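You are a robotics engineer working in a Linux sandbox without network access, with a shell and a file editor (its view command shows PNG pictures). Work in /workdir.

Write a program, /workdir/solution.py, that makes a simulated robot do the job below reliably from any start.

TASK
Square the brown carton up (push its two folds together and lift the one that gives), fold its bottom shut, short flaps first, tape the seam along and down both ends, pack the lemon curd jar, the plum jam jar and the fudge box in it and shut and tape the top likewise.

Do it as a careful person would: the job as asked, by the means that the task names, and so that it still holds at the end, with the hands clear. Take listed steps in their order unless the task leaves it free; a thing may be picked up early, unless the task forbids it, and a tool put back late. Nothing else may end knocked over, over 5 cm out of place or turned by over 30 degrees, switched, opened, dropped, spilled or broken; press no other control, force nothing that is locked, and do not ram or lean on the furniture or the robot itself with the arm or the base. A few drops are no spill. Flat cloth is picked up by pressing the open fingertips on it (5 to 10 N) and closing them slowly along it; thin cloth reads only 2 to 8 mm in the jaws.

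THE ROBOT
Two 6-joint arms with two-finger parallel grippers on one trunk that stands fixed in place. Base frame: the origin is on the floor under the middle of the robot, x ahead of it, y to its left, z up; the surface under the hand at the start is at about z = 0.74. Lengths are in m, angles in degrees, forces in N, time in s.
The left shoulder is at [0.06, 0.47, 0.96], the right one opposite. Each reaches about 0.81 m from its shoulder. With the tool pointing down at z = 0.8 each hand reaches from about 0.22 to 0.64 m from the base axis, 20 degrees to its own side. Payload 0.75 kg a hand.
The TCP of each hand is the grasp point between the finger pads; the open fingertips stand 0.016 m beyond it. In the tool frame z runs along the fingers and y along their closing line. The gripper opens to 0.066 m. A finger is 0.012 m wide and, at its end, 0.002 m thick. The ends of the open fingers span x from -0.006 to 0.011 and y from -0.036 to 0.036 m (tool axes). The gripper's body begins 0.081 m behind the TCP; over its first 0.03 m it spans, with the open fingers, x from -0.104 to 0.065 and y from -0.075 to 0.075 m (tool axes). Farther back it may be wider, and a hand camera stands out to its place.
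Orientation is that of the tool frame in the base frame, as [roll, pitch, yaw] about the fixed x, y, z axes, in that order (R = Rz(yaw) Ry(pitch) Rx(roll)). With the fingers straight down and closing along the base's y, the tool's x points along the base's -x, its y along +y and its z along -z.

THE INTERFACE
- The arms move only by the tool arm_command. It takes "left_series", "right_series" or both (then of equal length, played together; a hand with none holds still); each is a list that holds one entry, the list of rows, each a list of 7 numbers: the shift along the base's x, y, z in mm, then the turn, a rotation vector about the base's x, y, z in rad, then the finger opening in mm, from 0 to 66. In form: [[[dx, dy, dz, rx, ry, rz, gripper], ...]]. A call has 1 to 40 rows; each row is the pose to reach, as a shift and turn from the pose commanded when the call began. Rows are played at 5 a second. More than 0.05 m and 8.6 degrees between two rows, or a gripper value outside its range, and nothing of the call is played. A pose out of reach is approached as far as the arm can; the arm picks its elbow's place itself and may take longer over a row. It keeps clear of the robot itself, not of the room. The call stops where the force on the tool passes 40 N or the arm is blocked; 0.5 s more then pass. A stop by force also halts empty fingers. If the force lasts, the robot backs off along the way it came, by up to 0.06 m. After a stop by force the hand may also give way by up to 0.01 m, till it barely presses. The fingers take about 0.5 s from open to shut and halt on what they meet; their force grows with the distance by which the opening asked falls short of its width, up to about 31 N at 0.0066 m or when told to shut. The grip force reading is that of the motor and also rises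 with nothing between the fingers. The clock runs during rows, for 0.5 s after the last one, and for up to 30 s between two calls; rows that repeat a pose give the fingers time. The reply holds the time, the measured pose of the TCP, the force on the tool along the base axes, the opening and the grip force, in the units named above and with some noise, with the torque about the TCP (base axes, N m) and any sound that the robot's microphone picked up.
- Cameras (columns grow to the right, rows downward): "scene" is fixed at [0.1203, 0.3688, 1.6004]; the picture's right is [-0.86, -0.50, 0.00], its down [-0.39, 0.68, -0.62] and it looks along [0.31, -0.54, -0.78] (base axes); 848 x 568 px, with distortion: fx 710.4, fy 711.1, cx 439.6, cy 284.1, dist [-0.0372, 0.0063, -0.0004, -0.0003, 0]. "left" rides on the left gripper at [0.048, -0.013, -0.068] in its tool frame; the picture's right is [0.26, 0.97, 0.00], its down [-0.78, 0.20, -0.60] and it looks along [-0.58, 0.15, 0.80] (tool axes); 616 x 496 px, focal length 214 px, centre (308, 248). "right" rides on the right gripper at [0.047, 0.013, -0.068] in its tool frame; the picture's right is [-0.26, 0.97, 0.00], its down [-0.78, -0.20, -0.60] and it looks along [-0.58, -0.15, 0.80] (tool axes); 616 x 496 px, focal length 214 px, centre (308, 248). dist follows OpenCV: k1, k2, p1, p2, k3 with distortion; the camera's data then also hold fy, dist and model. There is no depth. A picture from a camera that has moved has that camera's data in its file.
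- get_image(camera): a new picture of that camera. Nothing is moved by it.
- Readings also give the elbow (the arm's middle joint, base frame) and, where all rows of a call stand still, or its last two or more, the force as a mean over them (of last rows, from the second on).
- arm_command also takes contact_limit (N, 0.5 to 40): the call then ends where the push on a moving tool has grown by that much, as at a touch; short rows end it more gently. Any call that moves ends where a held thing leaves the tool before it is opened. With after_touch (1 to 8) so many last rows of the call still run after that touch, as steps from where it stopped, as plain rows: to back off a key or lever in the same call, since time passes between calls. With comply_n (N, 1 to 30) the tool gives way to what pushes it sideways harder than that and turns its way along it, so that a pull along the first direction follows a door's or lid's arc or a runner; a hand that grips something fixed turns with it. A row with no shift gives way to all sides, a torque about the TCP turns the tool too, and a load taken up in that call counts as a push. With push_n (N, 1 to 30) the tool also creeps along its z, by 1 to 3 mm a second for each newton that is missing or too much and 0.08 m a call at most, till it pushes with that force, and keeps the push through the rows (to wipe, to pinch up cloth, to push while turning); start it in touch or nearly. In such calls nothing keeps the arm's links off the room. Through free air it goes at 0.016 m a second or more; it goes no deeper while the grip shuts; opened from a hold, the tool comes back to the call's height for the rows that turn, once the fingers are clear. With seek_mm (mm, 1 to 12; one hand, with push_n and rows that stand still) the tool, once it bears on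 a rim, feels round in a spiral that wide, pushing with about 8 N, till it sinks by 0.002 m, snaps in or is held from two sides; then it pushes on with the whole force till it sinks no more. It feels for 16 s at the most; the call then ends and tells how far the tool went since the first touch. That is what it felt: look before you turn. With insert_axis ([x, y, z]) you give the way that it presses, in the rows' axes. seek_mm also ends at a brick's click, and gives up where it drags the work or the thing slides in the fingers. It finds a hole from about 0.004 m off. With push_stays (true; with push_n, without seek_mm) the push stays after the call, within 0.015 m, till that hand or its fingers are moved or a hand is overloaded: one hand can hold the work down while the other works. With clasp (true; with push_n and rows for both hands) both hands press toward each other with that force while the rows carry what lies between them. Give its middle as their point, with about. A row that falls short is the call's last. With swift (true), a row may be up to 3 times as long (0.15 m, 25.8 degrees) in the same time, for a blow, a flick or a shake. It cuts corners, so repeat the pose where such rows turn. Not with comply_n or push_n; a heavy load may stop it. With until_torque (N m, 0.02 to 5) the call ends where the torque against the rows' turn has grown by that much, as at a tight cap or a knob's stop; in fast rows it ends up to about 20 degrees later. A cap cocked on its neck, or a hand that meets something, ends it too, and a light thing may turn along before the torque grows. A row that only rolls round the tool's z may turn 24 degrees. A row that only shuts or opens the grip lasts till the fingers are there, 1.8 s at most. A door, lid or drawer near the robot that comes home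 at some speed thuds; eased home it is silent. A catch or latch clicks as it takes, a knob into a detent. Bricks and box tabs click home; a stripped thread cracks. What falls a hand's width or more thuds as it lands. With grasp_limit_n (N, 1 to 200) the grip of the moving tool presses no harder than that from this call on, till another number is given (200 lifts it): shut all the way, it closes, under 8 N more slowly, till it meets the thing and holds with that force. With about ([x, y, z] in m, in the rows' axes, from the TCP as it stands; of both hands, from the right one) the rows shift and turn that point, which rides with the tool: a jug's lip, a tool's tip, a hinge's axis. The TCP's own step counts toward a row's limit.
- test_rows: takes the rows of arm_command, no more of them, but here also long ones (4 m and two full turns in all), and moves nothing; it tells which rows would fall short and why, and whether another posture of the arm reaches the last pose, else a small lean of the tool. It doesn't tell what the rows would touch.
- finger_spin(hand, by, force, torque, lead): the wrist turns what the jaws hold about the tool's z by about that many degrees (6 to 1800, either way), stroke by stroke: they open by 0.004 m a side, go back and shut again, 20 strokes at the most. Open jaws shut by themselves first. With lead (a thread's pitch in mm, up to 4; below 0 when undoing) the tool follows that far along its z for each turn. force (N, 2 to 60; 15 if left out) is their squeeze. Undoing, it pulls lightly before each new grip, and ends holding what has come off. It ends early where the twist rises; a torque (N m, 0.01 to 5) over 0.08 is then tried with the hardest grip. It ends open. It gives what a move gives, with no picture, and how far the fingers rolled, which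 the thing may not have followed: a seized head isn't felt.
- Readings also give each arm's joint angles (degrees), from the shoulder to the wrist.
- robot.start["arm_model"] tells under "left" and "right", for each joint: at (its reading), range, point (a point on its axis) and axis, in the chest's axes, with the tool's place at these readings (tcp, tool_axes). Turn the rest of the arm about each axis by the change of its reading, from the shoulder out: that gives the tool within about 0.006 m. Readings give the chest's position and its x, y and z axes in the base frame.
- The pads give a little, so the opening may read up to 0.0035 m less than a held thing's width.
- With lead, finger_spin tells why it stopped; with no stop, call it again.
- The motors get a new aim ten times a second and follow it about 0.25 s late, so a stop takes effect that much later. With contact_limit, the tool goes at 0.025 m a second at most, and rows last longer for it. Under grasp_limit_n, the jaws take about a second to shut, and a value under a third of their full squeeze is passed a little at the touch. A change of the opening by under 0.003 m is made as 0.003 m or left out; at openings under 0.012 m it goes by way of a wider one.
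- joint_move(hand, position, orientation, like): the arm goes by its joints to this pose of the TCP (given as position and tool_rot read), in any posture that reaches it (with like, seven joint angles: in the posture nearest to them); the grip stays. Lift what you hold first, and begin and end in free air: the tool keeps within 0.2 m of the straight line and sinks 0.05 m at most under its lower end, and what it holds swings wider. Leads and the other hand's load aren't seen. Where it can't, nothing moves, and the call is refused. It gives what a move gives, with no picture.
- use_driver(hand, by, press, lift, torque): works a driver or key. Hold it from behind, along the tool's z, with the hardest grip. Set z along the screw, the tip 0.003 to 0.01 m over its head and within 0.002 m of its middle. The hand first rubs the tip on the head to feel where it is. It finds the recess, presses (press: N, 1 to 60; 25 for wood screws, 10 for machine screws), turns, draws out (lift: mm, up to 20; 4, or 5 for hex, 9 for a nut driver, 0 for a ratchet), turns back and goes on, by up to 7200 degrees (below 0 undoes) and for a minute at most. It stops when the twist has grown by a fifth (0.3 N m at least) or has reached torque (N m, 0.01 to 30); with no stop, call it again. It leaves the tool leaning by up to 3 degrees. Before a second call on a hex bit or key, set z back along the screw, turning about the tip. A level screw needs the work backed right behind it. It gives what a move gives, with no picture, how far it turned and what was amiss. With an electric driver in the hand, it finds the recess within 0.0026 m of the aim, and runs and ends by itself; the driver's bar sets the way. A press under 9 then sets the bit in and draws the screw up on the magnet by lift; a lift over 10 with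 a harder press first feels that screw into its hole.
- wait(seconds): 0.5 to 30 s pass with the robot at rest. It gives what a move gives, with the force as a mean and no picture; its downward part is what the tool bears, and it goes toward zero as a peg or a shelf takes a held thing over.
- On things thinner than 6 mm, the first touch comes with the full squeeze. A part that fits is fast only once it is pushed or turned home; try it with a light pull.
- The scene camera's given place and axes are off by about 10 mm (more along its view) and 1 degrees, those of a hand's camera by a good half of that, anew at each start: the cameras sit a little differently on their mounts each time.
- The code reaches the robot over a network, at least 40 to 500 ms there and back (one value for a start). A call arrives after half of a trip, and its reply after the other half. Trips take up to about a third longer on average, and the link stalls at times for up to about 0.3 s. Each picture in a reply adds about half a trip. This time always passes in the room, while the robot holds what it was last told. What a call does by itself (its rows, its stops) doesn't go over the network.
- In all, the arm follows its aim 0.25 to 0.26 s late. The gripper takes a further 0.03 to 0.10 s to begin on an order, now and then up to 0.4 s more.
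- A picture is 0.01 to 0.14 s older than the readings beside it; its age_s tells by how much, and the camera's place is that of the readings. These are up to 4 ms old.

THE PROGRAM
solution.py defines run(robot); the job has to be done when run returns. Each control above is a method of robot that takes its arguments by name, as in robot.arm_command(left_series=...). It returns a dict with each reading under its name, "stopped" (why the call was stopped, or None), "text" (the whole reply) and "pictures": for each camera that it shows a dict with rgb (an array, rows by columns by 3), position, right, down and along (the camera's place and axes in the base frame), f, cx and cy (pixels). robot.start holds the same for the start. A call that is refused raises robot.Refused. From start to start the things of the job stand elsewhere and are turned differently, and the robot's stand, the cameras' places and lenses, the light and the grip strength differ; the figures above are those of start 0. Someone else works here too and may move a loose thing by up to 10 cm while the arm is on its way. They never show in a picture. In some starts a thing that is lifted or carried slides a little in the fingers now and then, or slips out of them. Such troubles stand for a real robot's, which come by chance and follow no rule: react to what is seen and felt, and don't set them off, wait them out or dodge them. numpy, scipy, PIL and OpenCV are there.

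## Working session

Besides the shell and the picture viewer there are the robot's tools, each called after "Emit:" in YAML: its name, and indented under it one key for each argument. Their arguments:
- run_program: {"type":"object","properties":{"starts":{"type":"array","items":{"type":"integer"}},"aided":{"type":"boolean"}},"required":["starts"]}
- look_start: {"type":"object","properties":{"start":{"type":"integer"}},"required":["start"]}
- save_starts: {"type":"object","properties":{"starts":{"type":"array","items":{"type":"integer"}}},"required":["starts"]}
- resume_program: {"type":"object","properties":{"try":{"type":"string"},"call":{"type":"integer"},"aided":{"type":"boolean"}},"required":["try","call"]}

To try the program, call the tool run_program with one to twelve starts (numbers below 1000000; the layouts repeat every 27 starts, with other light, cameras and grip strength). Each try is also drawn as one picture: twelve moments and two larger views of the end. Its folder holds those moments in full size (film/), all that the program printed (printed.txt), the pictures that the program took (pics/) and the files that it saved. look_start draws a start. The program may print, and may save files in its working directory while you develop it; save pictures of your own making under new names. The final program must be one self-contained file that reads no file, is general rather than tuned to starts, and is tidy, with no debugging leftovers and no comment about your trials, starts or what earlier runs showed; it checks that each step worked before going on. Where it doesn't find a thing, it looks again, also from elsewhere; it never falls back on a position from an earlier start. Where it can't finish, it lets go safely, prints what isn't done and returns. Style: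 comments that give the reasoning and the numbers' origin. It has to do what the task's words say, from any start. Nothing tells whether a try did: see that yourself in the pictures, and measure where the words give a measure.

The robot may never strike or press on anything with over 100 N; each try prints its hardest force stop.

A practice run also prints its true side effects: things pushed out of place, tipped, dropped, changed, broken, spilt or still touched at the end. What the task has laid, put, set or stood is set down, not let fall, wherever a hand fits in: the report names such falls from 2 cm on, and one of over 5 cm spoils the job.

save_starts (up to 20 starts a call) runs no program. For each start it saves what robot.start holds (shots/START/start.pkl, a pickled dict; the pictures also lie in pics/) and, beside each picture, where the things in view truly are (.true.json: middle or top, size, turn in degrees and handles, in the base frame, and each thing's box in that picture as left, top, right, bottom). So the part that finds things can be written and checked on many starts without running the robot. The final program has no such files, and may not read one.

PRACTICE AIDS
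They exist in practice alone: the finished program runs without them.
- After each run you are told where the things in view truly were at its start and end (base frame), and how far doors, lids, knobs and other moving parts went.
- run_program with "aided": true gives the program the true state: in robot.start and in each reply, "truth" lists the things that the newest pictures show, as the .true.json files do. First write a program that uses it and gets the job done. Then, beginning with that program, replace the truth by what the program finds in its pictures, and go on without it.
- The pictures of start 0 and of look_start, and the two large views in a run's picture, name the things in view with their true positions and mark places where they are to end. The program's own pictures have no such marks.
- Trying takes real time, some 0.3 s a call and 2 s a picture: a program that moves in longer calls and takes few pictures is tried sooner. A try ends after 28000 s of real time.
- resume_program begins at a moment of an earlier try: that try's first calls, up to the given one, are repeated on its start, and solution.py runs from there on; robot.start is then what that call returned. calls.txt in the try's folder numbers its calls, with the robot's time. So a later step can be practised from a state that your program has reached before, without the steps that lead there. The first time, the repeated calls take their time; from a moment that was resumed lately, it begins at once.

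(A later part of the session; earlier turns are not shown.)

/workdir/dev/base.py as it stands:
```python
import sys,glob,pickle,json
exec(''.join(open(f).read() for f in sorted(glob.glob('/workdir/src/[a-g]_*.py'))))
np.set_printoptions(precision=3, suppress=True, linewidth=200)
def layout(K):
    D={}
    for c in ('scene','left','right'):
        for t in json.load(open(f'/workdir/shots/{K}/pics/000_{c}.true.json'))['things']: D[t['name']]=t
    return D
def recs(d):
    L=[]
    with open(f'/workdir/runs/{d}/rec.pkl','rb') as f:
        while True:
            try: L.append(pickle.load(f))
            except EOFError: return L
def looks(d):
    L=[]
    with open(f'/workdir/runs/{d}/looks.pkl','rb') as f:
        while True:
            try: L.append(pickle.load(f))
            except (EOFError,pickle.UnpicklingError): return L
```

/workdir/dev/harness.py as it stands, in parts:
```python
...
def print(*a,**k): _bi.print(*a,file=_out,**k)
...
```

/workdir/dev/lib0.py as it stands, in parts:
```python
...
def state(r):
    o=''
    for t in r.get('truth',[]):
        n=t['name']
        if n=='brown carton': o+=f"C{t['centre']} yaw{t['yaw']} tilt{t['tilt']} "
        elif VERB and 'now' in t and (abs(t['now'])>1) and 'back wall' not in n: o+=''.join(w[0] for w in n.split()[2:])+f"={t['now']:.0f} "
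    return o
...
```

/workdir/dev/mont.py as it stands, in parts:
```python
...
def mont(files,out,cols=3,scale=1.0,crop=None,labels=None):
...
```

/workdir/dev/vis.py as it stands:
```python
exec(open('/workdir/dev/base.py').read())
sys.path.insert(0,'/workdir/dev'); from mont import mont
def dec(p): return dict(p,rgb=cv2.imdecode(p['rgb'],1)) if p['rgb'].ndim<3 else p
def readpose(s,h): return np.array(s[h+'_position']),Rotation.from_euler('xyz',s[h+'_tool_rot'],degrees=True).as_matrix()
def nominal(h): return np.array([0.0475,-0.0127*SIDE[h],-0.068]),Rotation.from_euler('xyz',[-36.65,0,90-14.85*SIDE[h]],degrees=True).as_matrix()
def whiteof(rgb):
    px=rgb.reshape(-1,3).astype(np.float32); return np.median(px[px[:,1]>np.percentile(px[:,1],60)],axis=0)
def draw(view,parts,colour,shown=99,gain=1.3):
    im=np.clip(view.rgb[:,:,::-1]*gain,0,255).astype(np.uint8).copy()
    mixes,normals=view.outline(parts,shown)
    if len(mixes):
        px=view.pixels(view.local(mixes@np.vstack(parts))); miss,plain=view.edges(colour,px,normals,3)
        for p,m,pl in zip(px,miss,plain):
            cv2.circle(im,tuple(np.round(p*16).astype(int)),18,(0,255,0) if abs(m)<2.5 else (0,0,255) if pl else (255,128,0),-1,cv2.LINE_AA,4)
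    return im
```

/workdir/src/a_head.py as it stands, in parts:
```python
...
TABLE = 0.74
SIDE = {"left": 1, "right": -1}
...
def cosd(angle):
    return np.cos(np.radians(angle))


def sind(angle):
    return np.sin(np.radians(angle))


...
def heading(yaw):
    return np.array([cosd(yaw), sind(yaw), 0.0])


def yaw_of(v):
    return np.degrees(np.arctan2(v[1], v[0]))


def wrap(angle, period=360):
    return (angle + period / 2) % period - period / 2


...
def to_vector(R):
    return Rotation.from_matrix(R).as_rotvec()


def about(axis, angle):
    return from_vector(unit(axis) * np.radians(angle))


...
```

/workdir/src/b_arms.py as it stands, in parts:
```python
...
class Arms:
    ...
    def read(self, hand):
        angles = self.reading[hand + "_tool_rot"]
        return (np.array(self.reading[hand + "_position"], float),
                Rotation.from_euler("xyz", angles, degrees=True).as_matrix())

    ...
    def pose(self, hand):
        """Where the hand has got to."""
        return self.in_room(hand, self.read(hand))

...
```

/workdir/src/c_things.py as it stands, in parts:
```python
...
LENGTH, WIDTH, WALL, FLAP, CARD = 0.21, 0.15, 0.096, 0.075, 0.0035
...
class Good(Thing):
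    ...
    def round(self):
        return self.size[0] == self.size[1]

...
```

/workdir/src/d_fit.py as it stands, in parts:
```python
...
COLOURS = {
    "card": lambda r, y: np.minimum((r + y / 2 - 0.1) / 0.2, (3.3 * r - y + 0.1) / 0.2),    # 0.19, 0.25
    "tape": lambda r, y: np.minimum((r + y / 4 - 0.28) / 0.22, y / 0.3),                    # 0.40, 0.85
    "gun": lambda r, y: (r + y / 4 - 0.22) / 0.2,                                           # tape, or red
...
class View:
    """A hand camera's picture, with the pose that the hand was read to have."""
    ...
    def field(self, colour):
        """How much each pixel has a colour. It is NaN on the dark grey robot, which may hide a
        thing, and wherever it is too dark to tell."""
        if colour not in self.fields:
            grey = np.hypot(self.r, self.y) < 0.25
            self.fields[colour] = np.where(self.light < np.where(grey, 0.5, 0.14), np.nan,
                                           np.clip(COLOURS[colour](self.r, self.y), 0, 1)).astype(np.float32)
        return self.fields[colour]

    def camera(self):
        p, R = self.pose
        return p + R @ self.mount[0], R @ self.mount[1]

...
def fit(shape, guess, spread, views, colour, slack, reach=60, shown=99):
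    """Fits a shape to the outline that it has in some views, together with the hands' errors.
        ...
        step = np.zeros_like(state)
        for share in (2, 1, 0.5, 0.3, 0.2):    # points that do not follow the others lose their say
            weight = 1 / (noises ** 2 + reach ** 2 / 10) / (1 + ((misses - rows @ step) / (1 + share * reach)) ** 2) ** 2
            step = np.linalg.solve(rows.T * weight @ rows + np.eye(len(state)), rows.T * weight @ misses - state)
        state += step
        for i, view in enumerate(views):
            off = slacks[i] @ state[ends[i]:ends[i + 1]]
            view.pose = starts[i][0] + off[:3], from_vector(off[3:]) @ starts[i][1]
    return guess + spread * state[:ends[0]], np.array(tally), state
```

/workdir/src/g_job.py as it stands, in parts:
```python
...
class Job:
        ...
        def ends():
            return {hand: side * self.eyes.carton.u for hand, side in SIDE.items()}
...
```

View /workdir/v/a.png

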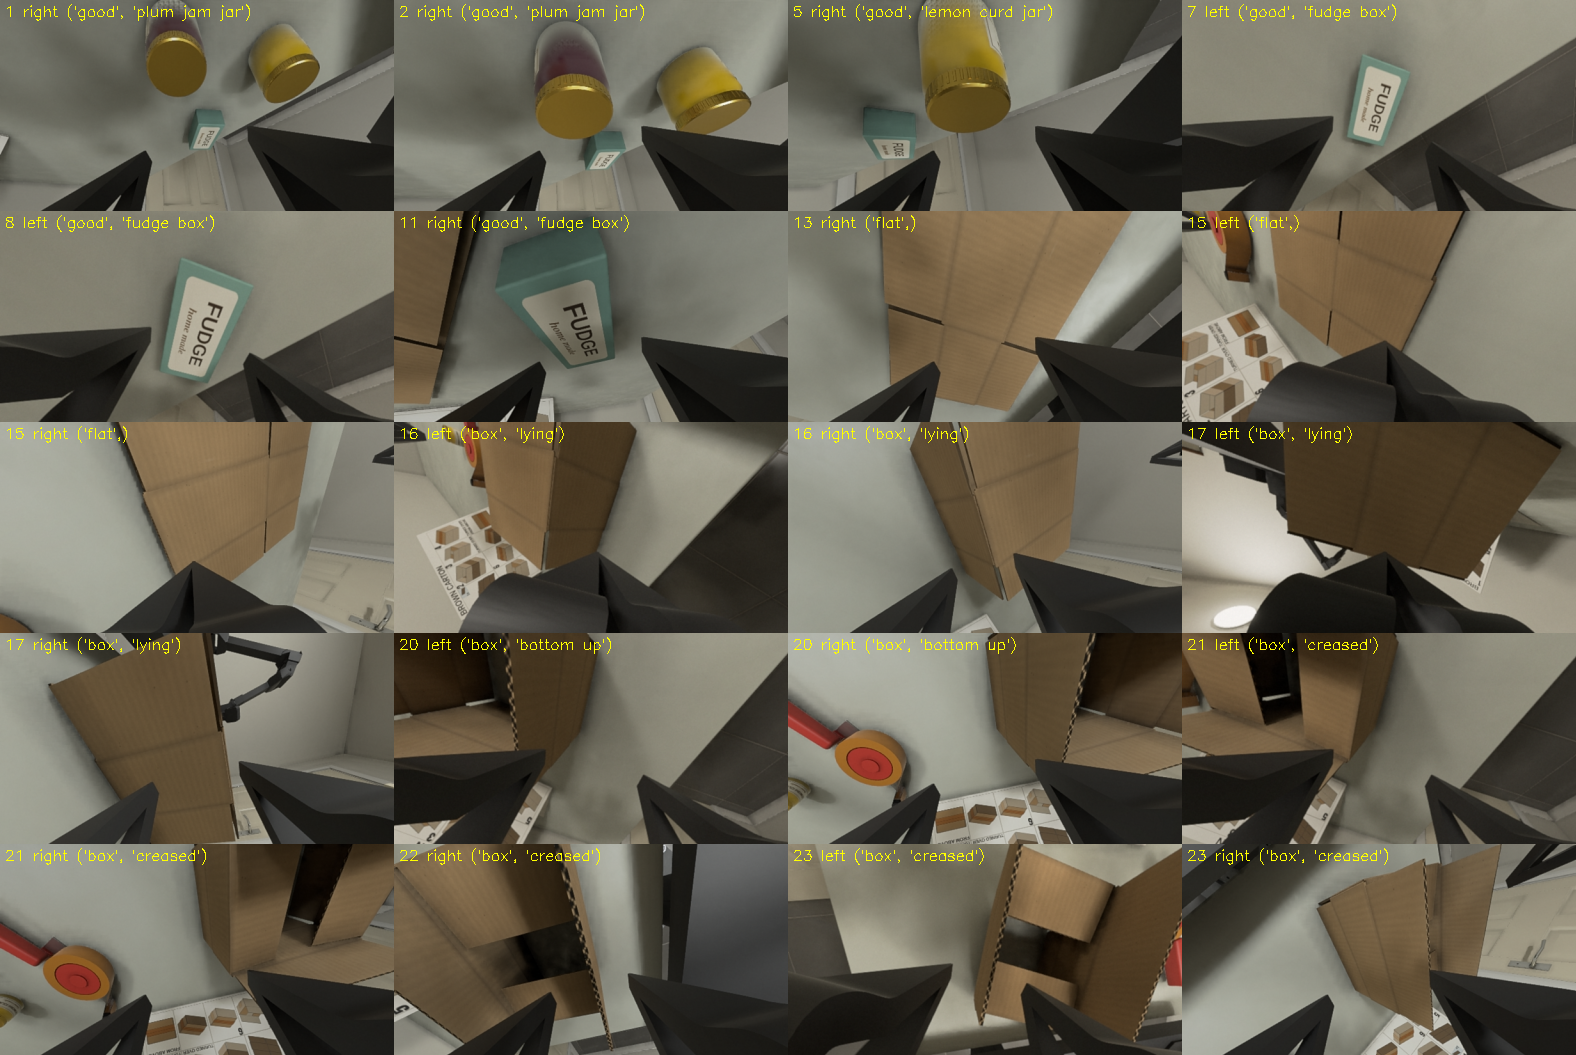

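View /workdir/v/b.png

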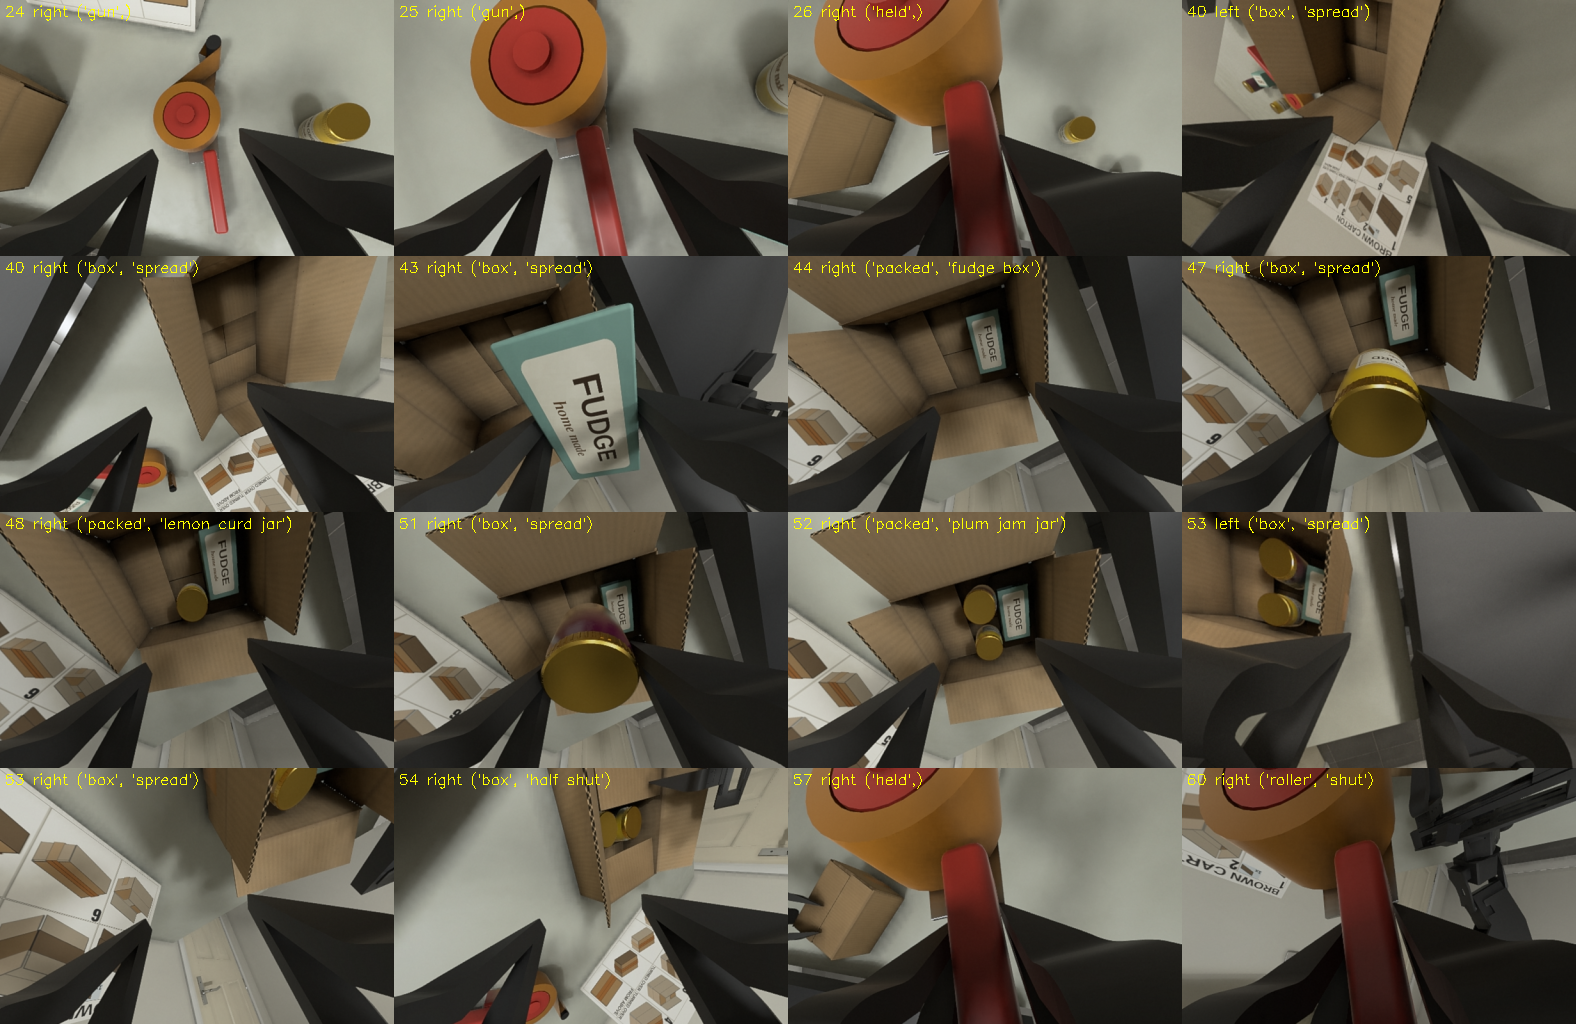

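```bash
cd /workdir && cat > src/e_shapes.py <<'E'

# ---------------------------------------------------------------- the things' shapes

CORNERS = np.array([(x, y, z) for x in (-0.5, 0.5) for y in (-0.5, 0.5) for z in (-0.5, 0.5)])


def block(middle, *edges):
    return middle + CORNERS @ np.array(edges)


def drum(middle, radius, length):
    """An upright cylinder."""
    ring = np.array([heading(yaw) for yaw in range(0, 360, 15)]) * radius
    return np.vstack([middle + ring + end * length * Z for end in (-0.5, 0.5)])


def placed(parts, centre, axes):
    return [centre + part @ axes.T for part in parts]


def carton_parts(angle, upper, lower, G=(0.0, 0.003, 0.076, 0.076)):
    """Four walls and eight flaps, about the walls' middle. `angle` is that between a long and a
    short wall. The flaps' angles, inward, are given for the right, far, left and near side."""
    parts, slant = [], heading(angle)
    for side, (along, length, reach, half) in enumerate(
            [(X, LENGTH, -WIDTH * slant, WALL / 2), (slant, WIDTH, LENGTH * X, WALL / 2 - CARD),
             (-X, LENGTH, WIDTH * slant, WALL / 2), (-slant, WIDTH, -LENGTH * X, WALL / 2 - CARD)]):
        out = np.array([along[1], -along[0], 0])
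        middle = (reach + CARD * out) / 2
        parts.append(block(middle, length * along, CARD * out, 2 * half * Z))
        for up, fold in ((Z, upper[side]), (-Z, lower[side])):
            way, face = up * cosd(fold) - out * sind(fold), out * cosd(fold) + up * sind(fold)
            parts.append(block(middle + half * up + G[2 + side % 2] / 2 * way, (length - 2 * G[side % 2]) * along, CARD * face, G[2 + side % 2] * way))
    return parts


OPEN, CREASED, SHUT, SPREAD = (0, 0, 0, 0), (0, 94, 0, 94), (90, 94, 90, 94), (-55, 0, -55, 0)
# For each state of the carton: how it is turned from standing, its walls' angle, and its upper
# and lower flaps' angles.
STATES = {"flat": (about(X, 90), 2, OPEN, OPEN), "lying": (about(X, 90), 88, OPEN, OPEN),
          "bottom up": (np.eye(3), 90, OPEN, OPEN), "creased": (np.eye(3), 90, CREASED, OPEN),
          "taped": (np.eye(3), 90, SHUT, OPEN), "on end": (about(Y, -90), 90, SHUT, OPEN),
          "upright": (np.eye(3), 90, OPEN, SHUT), "spread": (np.eye(3), 90, SPREAD, SHUT),
          "half shut": (np.eye(3), 90, (-55, 94, -55, 85), SHUT), "shut": (np.eye(3), 90, SHUT, SHUT)}


def carton_shape(state, *G):
    """As a function of x, y, yaw, the walls' angle and the upper flaps' angles."""
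    def shape(values):
        x, y, yaw, angle, *upper = values
        turn = about(Z, yaw) @ STATES[state][0] @ about(Z, 90 - angle if state == "on end" else 0)
        parts = placed(carton_parts(angle, upper, STATES[state][3], *G), 0, turn)
        return placed(parts, np.array([x, y, TABLE - min(part[:, 2].min() for part in parts)]), np.eye(3))
    return shape

E
python3 - <<'E'
s=open('/workdir/src/d_fit.py').read()
s=s.replace("np.where(grey, 0.5, 0.14)","np.where(grey, 0.36, 0.12)")
s=s.replace("    return guess + spread * state[:ends[0]], np.array(tally), state","    return guess + spread * state[:ends[0]], np.array(tally), (state, rows.T * weight @ rows + np.eye(len(state)), ends, slacks) if len(rows) else None")
open('/workdir/src/d_fit.py','w').write(s)
E
cat >> dev/vis.py <<'E'
def fingers(v=None):
    return [np.array([(x,s*(0.033+y),0.016) for x in (-0.0024,0.0075) for y in (0,0.0017)]+[(x,s*(0.033+y),-0.012) for x in (-0.0122,0.0128) for y in (0.0027,0.015)]) for s in (-1,1)]
_cal={}
def calib(run):
    if run in _cal: return _cal[run]
    with open(f'/workdir/runs/{run}/rec.pkl','rb') as f: st=pickle.load(f)[2]
    l=looks(run)[0]; out={}
    for h in SIDE:
        a,b=dec(st['pictures'][h]),dec(l['pics'][h]); W=whiteof(b['rgb']); t,M=nominal(h)
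        v=View(h,dict(b,rgb=np.maximum(a['rgb'],b['rgb'])),(np.zeros(3),np.eye(3)),(t,M),W); v.fields['dark']=np.clip((0.62-v.light)/0.25,0,1)
        fit(fingers,[0],[1],[v],'dark',lambda v:np.diag([0.007]*3+[0.012]*3),40); out[h]=(v.camera(),W)
    _cal[run]=out; return out
def viewof(run,l,h):
    m,W=calib(run)[h]; return View(h,dec(l['pics'][h]),readpose(l['reading'],h),m,W)
def _T(L,name):
    for t in L:
        if t['name']==name: return t
def truebox(l,state):
    L=l['truth']; W={n:_T(L,'brown carton'+n) for n in ('',' back wall',' left wall',' right wall')}
    P={k:np.array(w['centre']) for k,w in W.items() if w}
    if '' in P and ' back wall' in P: c=(P['']+P[' back wall'])/2
    elif ' left wall' in P and ' right wall' in P: c=(P[' right wall']+P[' left wall'])/2
    else: return None
    if state=='on end':
        if not('' in P and ' back wall' in P): return None
        yaw=yaw_of(P['']-P[' back wall'])+90
    elif ' left wall' in P and ' right wall' in P: yaw=yaw_of(P[' right wall']-P[' left wall'])
    elif '' in P: yaw=W['']['yaw']
    else: return None
    ref=-22 if state not in('flat','lying','bottom up','creased') else -70
    return c,ref+wrap(yaw-ref,180)
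E
cat > dev/c6.py <<'E'
exec(open('/workdir/dev/vis.py').read())
import time
run=sys.argv[1]; ims=[];lab=[]
for i,l in enumerate(looks(run)):
    tag=l['tag']; state={'flat':'flat','survey':'flat','packed':'spread'}.get(tag[0]) or (tag[1] if tag[0] in('box','roller') else None)
    if not state: continue
    tb=truebox(l,state)
    if not tb: print(i,tag,'no truth'); continue
    for h in SIDE:
        if h not in l['pics'] or (tag[0]=='roller' and (h=='right' or l['n']%3)): continue
        v=viewof(run,l,h); sh=carton_shape(state); S=STATES[state]; t0=time.time()
        vals,t,(st,H,ends,sl)=fit(sh,[*tb[0][:2],tb[1],S[1],*S[2]],[0.0005,0.0005,0.3,1 if state=='flat' else 3]+[1 if state in('flat','lying') or f==90 else 6 if f else 3 for f in S[2]],[v],'card',lambda v:np.diag([0.012]*3+[0.05]*3))
        C=np.linalg.inv(H)[ends[0]:,ends[0]:]; sd=np.sqrt(np.diag(sl[0]@C@sl[0].T))
        print(i,h[0],tag[-1].ljust(9),t[0],'d',np.round(1000*(v.pose[0]-v.read[0])).astype(int),'r',np.round(np.degrees(to_vector(v.pose[1]@v.read[1].T)),1),'sd',np.round(sd[:3]*1000,1),np.round(np.degrees(sd[3:]),1),np.round(vals[3:]).astype(int))
        ims.append(draw(v,sh(vals),'card')[:400]); lab.append(f'{i} {h} {state}')
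print(time.time()-t0)
mont(ims[:20],'v/a.png',4,0.64,labels=lab[:20]); mont(ims[20:],'v/b.png',4,0.64,labels=lab[20:])
E
python3 dev/c6.py 070_start4
```

```text
0 ('survey',) no truth
13 r flat      [352 354] d [-1  3  0] r [ 1.3 -0.6  1.1] sd [3.8 2.3 1.3] [0.6 0.9 0.4] [2 0 0 0 0]
14 r flat      [289 294] d [3 5 0] r [ 1.4 -0.1  1.9] sd [2.2 3.1 1.1] [0.6 0.5 0.4] [1 0 0 0 0]
15 l flat      [200 200] d [ 8  6 -4] r [-1.1  0.3  1.6] sd [6.1 1.2 5.9] [0.7 0.6 0.7] [2 0 0 0 0]
15 r flat      [254 254] d [ 0 -3 -2] r [ 0.3 -1.3  0.4] sd [5.6 1.5 5.6] [0.7 0.5 0.7] [1 0 0 0 0]
16 l lying     [223 284] d [  8 -18 -12] r [ 1.5 -3.5  4. ] sd [7.9 2.6 5.1] [0.7 1.1 0.7] [87  0  0  0  0]
16 r lying     [345 348] d [-1  1  2] r [ 0.9 -1.3  0.5] sd [3.2 1.8 2.5] [0.5 0.6 0.5] [87  0  0  0  0]
17 l lying     [118 128] d [ 6  7 -1] r [-0.6  0.7  1.9] sd [4.2 2.7 3.4] [2.  0.6 1.5] [87  0  0  0  0]
17 r lying     [220 225] d [ 1 -1 -2] r [-0.9 -1.8  0.6] sd [2.1 2.  3.3] [2.  0.4 0.6] [87  0  0  0  0]
20 l bottom up [231 237] d [2 1 3] r [-0.9  1.1 -0.3] sd [4.3 2.2 3.1] [0.5 0.9 2. ] [90  0  0  0  0]
20 r bottom up [222 230] d [-2  2  4] r [ 0.7 -1.   1. ] sd [4.6 2.1 2.3] [0.5 0.8 0.9] [91  0  0 -1  0]
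21 l creased   [211 229] d [ 3  3 -2] r [-1.6  1.9  0.1] sd [4.5 2.  2. ] [0.4 0.8 0.7] [89  0 94  2 94]
21 r creased   [258 258] d [0 2 1] r [ 1.1 -0.5  1.9] sd [4.8 2.1 2.2] [0.5 0.9 0.7] [90  0 94  2 94]
22 r creased   [355 380] d [-1  4  2] r [ 0.5 -0.   1.2] sd [1.7 3.8 1.6] [1.2 0.4 0.4] [89 -1 94  0 94]
23 l creased   [441 470] d [6 0 0] r [0.4 2.1 0.6] sd [1.7 1.5 1.2] [0.4 0.4 0.4] [87 -1 93  1 94]
23 r creased   [388 414] d [-3  2  5] r [ 0.5 -1.2  0.4] sd [1.8 2.7 1.7] [0.5 0.4 0.6] [87  1 94 -1 94]
33 l taped     [197 212] d [5 5 5] r [-0.3  1.1  2.5] sd [4.3 2.3 1.6] [0.4 0.3 1.2] [89 90 94 89 94]
33 r taped     [257 290] d [ 0 -1 -2] r [-2.  -0.9 -0.1] sd [3.9 1.6 0.9] [0.4 0.3 0.8] [90 90 94 90 94]
36 l on end    [106 111] d [9 3 6] r [0.7 0.5 1.5] sd [5.  2.4 3.6] [1.9 1.1 1.9] [89 90 94 90 94]
36 r on end    [199 204] d [-4 -1 -6] r [ 0.1 -1.4 -0.1] sd [1.7 1.3 3.3] [1.8 0.9 0.8] [88 90 94 90 94]
39 l upright   [127 187] d [-15   5  -5] r [0.9 4.4 5.3] sd [7.4 4.8 3. ] [0.8 1.1 1.2] [90  2 -2  0  0]
39 r upright   [359 360] d [-3  2  2] r [ 1.6 -1.2  1.3] sd [3.4 3.5 2.3] [0.8 0.7 0.5] [92  1  0 -1  0]
40 l spread    [160 219] d [4 1 3] r [-0.6  0.4  1. ] sd [3.8 3.  3.6] [0.8 0.8 0.6] [ 91 -50   0 -51   0]
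40 r spread    [266 266] d [-2  6  8] r [ 0.1 -0.1  0.8] sd [2.1 2.1 1.8] [0.6 0.6 0.4] [ 93 -46  -2 -53  -2]
43 r spread    [ 60 140] d [-14   3   3] r [ 0.5 -2.9 -1.4] sd [3.8 2.7 2.6] [1.2 1.2 0.9] [ 88 -55   0 -54   5]
44 r fudge box [209 217] d [-4  5  2] r [ 0.7 -0.1  1. ] sd [1.6 1.6 1.9] [0.6 0.7 0.5] [ 92 -54   1 -53  -1]
47 r spread    [173 227] d [-2  2  3] r [ 1.3 -0.2  1. ] sd [2.3 2.2 1.7] [0.7 0.9 0.6] [ 92 -55   0 -59  -1]
48 r lemon curd jar [210 222] d [-3  4  1] r [ 0.3 -0.4  1. ] sd [2.1 1.9 1.5] [0.5 0.9 0.6] [ 92 -55   0 -55   1]
51 r spread    [210 248] d [-1  4  2] r [-0.  -0.   1.1] sd [2.1 1.7 1. ] [0.5 0.6 0.4] [ 93 -49   0 -54   0]
52 r plum jam jar [251 256] d [-1  4  3] r [ 0.1 -0.1  1.1] sd [1.8 1.4 1. ] [0.5 0.6 0.4] [ 93 -50  -1 -53   0]
53 l spread    [270 304] d [-8 33 35] r [-2.5 -2.   1.3] sd [4.  4.9 4.6] [1.1 0.8 0.9] [ 93 -55   0 -53   0]
53 r spread    [196 226] d [ 6 -3  8] r [-1.4 -0.2  0.1] sd [4.4 4.6 4.5] [1.3 0.6 0.7] [ 91 -55   0 -54  -1]
54 r half shut [396 403] d [4 1 0] r [ 0.3 -0.9  0.4] sd [4.7 3.5 3.9] [0.9 0.9 0.7] [ 93 -47  94 -55  85]
0.1592719554901123
```

View /workdir/v/a.png

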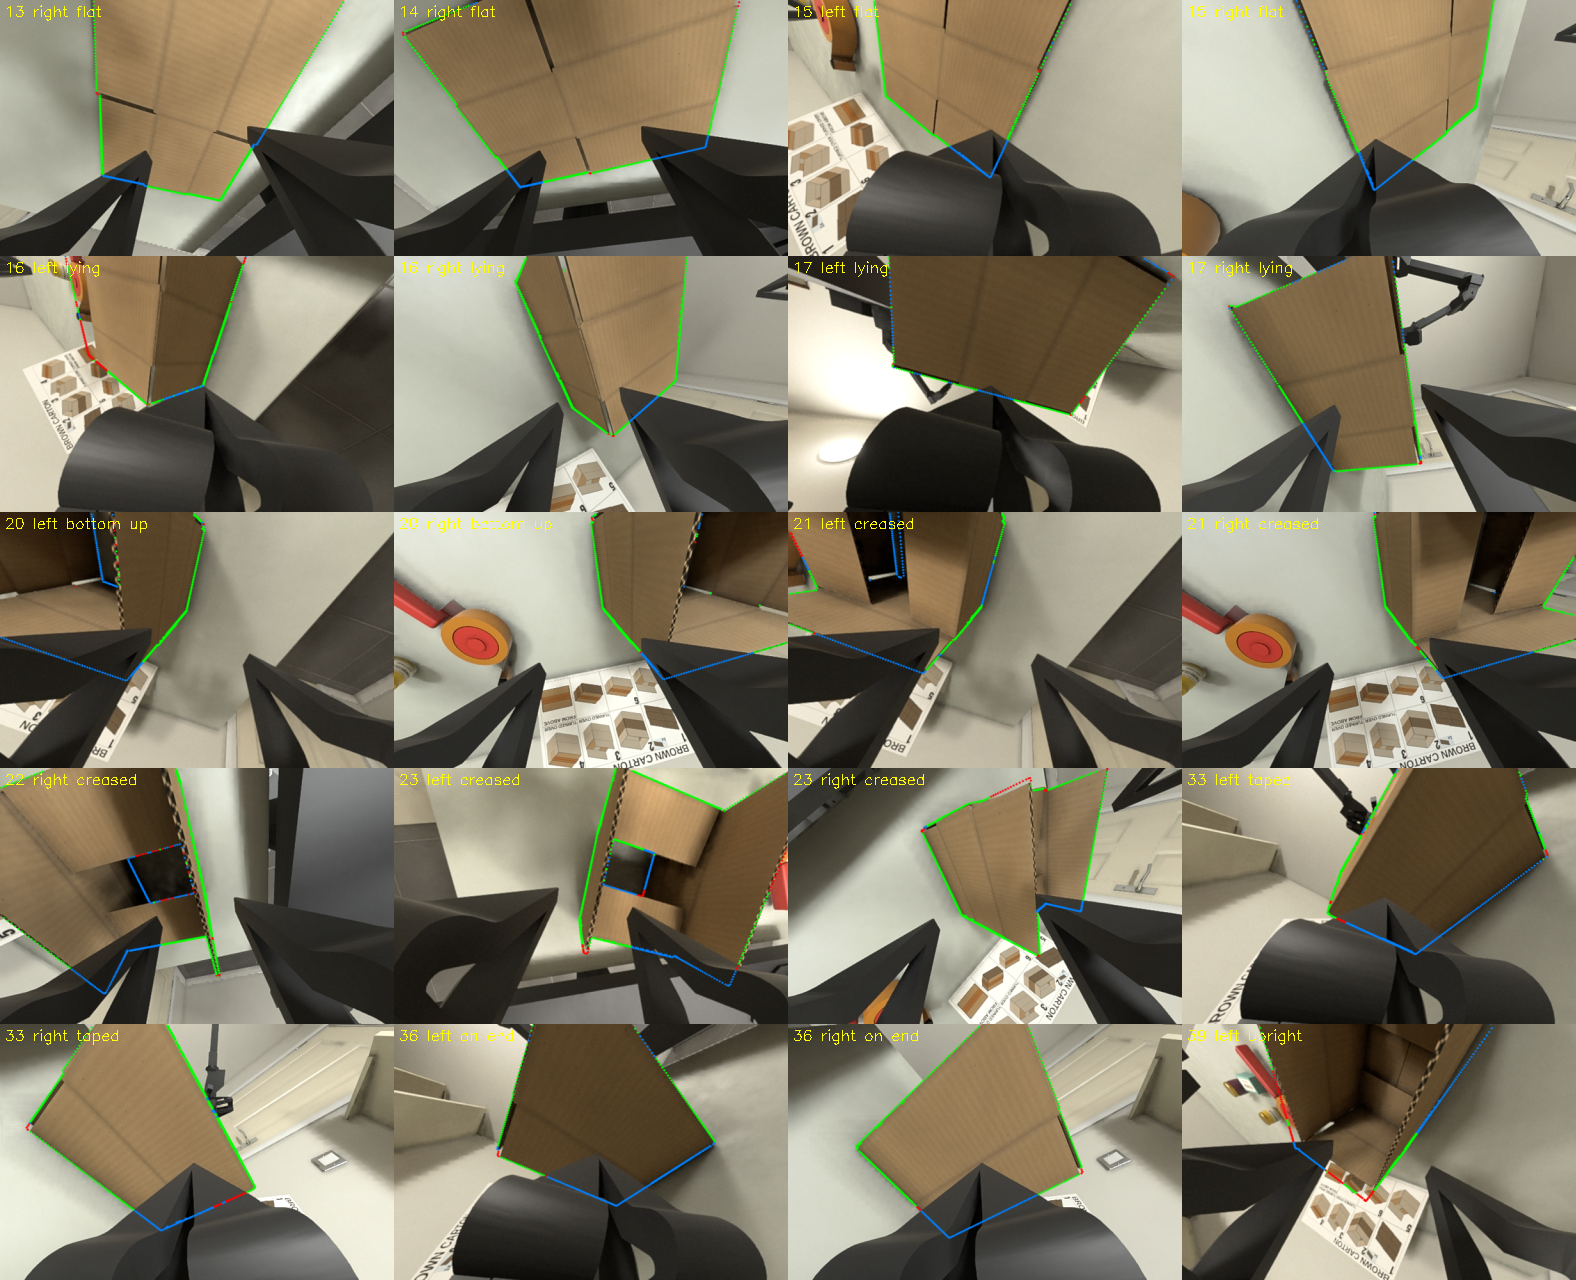

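View /workdir/v/b.png

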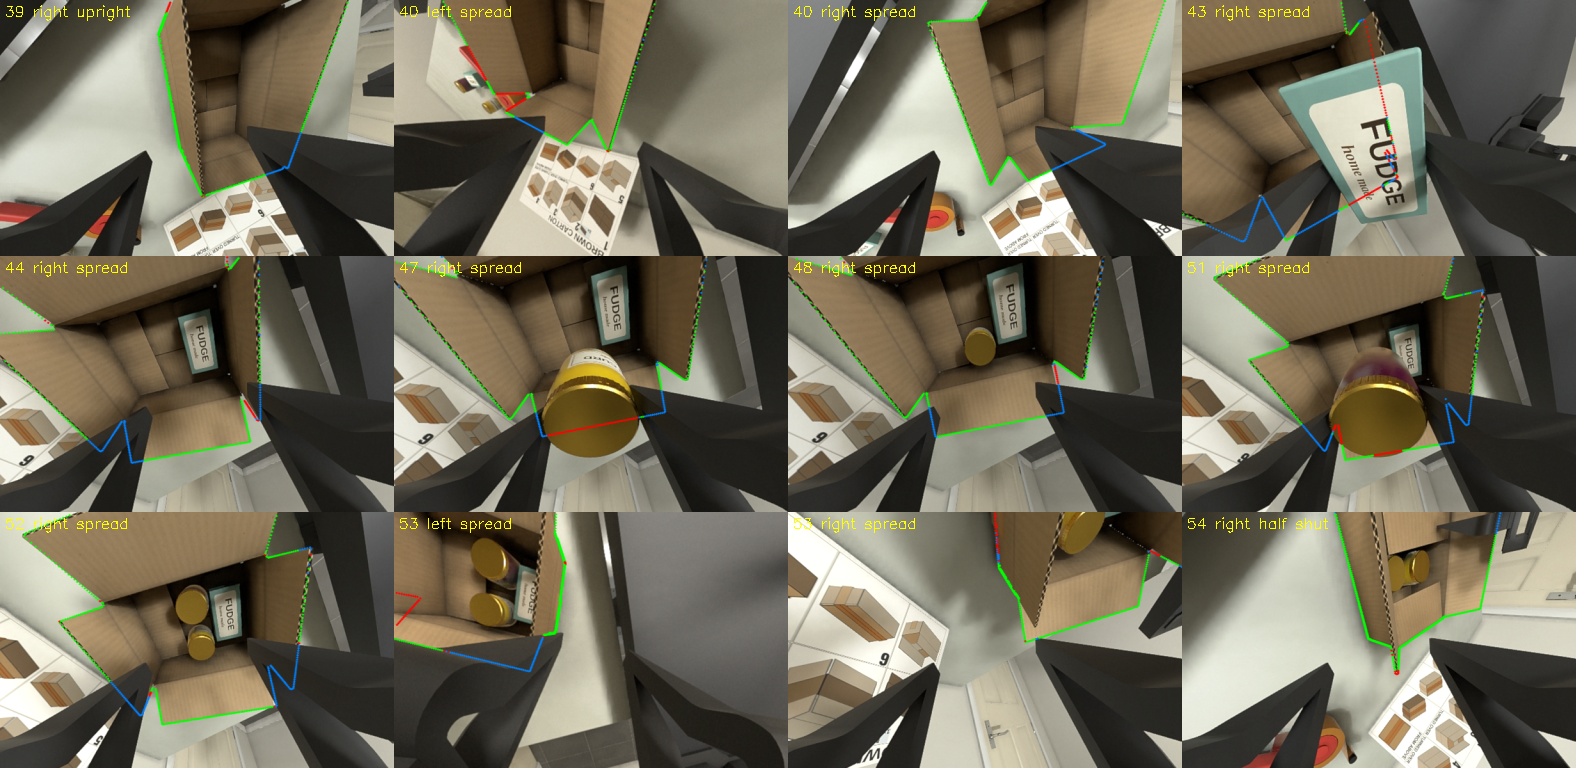

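```bash
cd /workdir && python3 - <<'E'
s=open('/workdir/src/d_fit.py').read()
s=s.replace('''    "card": lambda r, y: np.minimum((r + y / 2 - 0.1) / 0.2, (3.3 * r - y + 0.1) / 0.2),    # 0.19, 0.25
''','''    "card": lambda r, y: np.where((r > 0.36) | (r < -0.1) | (y > 3 * np.abs(r) + 0.12) | (y < r - 0.15),
                                  np.nan, (r + y / 2 - 0.1) / 0.2),    # 0.19, 0.25; the rest may hide it
''')
open('/workdir/src/d_fit.py','w').write(s)
E
cat >> dev/vis.py <<'E'
def bestfit(sh,g,sp,views,colour,sl,reaches=(14,30,60),shown=99):
    st0=[v.pose for v in views]; best=None
    for r in reaches:
        for v,p in zip(views,st0): v.pose=p
        vals,t,x=fit(sh,g,sp,views,colour,sl,r,shown)
        sc=(t[:,0].sum()-2*(t[:,1]-t[:,0]).sum())/max(1,t[:,1].sum())-(0.004*x[0]@x[0] if x else 0)
        if best is None or sc>best[0]: best=sc,vals,t,x,[v.pose for v in views]
    for v,p in zip(views,best[4]): v.pose=p
    return best[1:4]
E
cat > dev/c6.py <<'E'
exec(open('/workdir/dev/vis.py').read())
OUT=[]; ims=[];lab=[]
for run in sys.argv[1:]:
 for i,l in enumerate(looks(run)):
    tag=l['tag']; state={'flat':'flat','survey':'flat','packed':'spread'}.get(tag[0]) or (tag[1] if tag[0] in('box','roller') else None)
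    if not state: continue
    tb=truebox(l,state)
    if not tb: continue
    for h in SIDE:
        if h not in l['pics'] or (tag[0]=='roller' and h=='right'): continue
        v=viewof(run,l,h); sh=carton_shape(state); S=STATES[state]
        vals,t,(st,H,ends,sl)=bestfit(sh,[*tb[0][:2],tb[1],S[1],*S[2]],[0.0005,0.0005,0.3,1 if state=='flat' else 3]+[1 if state in('flat','lying') or f==90 else 6 if f else 3 for f in S[2]],[v],'card',lambda v:np.diag([0.012]*3+[0.05]*3))
        C=sl[0]@np.linalg.inv(H)[ends[0]:,ends[0]:]@sl[0].T; e=np.r_[v.pose[0]-v.read[0],to_vector(v.pose[1]@v.read[1].T)]
        OUT.append(dict(run=run,i=i,h=h,tag=tag,t=t[0],e=e,C=C,read=v.read,reading=l['reading']))
        if t[0][0]<0.85*t[0][1] or tag[0]=='roller' and len(ims)<6:
            print(run,i,h[0],tag[-1].ljust(9),t[0],'d',np.round(1000*e[:3]).astype(int),'r',np.round(np.degrees(e[3:]),1))
            ims.append(draw(v,sh(vals),'card')[:400]); lab.append(f'{run} {i} {h} {state}')
pickle.dump(OUT,open('v/errs.pkl','wb'))
mont(ims[:20],'v/a.png',4,0.64,labels=lab[:20])
E
python3 dev/c6.py 070_start4 070_start11 070_start0 069_start0 054_start{1,2,3,5,6,7,8,9,10}
```

```text
070_start4 16 l lying     [251 296] d [4 3 1] r [-1.7  0.8  1.5]
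070_start4 27 l taped     [189 211] d [ 8  8 -1] r [0.  0.4 3.2]
070_start4 28 l taped     [191 209] d [ 8  8 -1] r [-0.   0.4  3.2]
070_start4 29 l taped     [168 225] d [8 6 0] r [1.2 0.7 2.2]
070_start4 30 l taped     [111 193] d [3 2 4] r [0.5 0.8 1.9]
070_start4 31 l taped     [113 171] d [2 3 4] r [0.5 0.9 1.8]
070_start4 39 l upright   [112 134] d [4 3 1] r [-0.8  1.1  1.3]
070_start4 43 r spread    [ 64 124] d [-13   3   3] r [ 0.5 -2.7 -1.2]
070_start4 60 l shut      [187 249] d [9 5 1] r [1.7 0.3 1.9]
070_start4 61 l shut      [ 95 123] d [6 2 3] r [-0.4  1.   2.1]
070_start4 62 l shut      [ 83 108] d [11  0  0] r [-0.9  2.2  0.1]
070_start11 31 l taped     [147 188] d [-1 -3  5] r [-0.6 -1.5  0.9]
070_start11 32 l taped     [121 186] d [-3  2  5] r [-1.2 -0.4  1.1]
070_start11 33 l taped     [128 191] d [-2  1  5] r [-0.9 -0.5  0.7]
070_start11 45 r spread    [ 52 131] d [ 0  1 -6] r [-2.6 -2.3 -0.8]
070_start11 55 r spread    [172 230] d [ 3 -9  3] r [-3.9  0.4 -0.7]
069_start0 18 l lying     [202 246] d [ 43 -40  27] r [-5.9 -0.5  1.6]
069_start0 18 r lying     [335 411] d [16 -3 32] r [10.4  0.7 -3.2]
069_start0 19 l lying     [ 12 114] d [-2 16 22] r [-3.4 -1.2  1.1]
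069_start0 19 r lying     [178 386] d [-4 16 59] r [10.7  2.3 -3.8]
069_start0 22 l bottom up [  4 303] d [-12   1 -22] r [ 0.9  1.2 -0.5]
069_start0 22 r bottom up [ 57 136] d [-10  13   5] r [5.2 4.8 0.5]
069_start0 23 l creased   [  5 347] d [-4 -7  0] r [-1.4  0.8 -0.7]
069_start0 23 r creased   [224 333] d [52 54 26] r [ 3.6 -2.4 -2.2]
```

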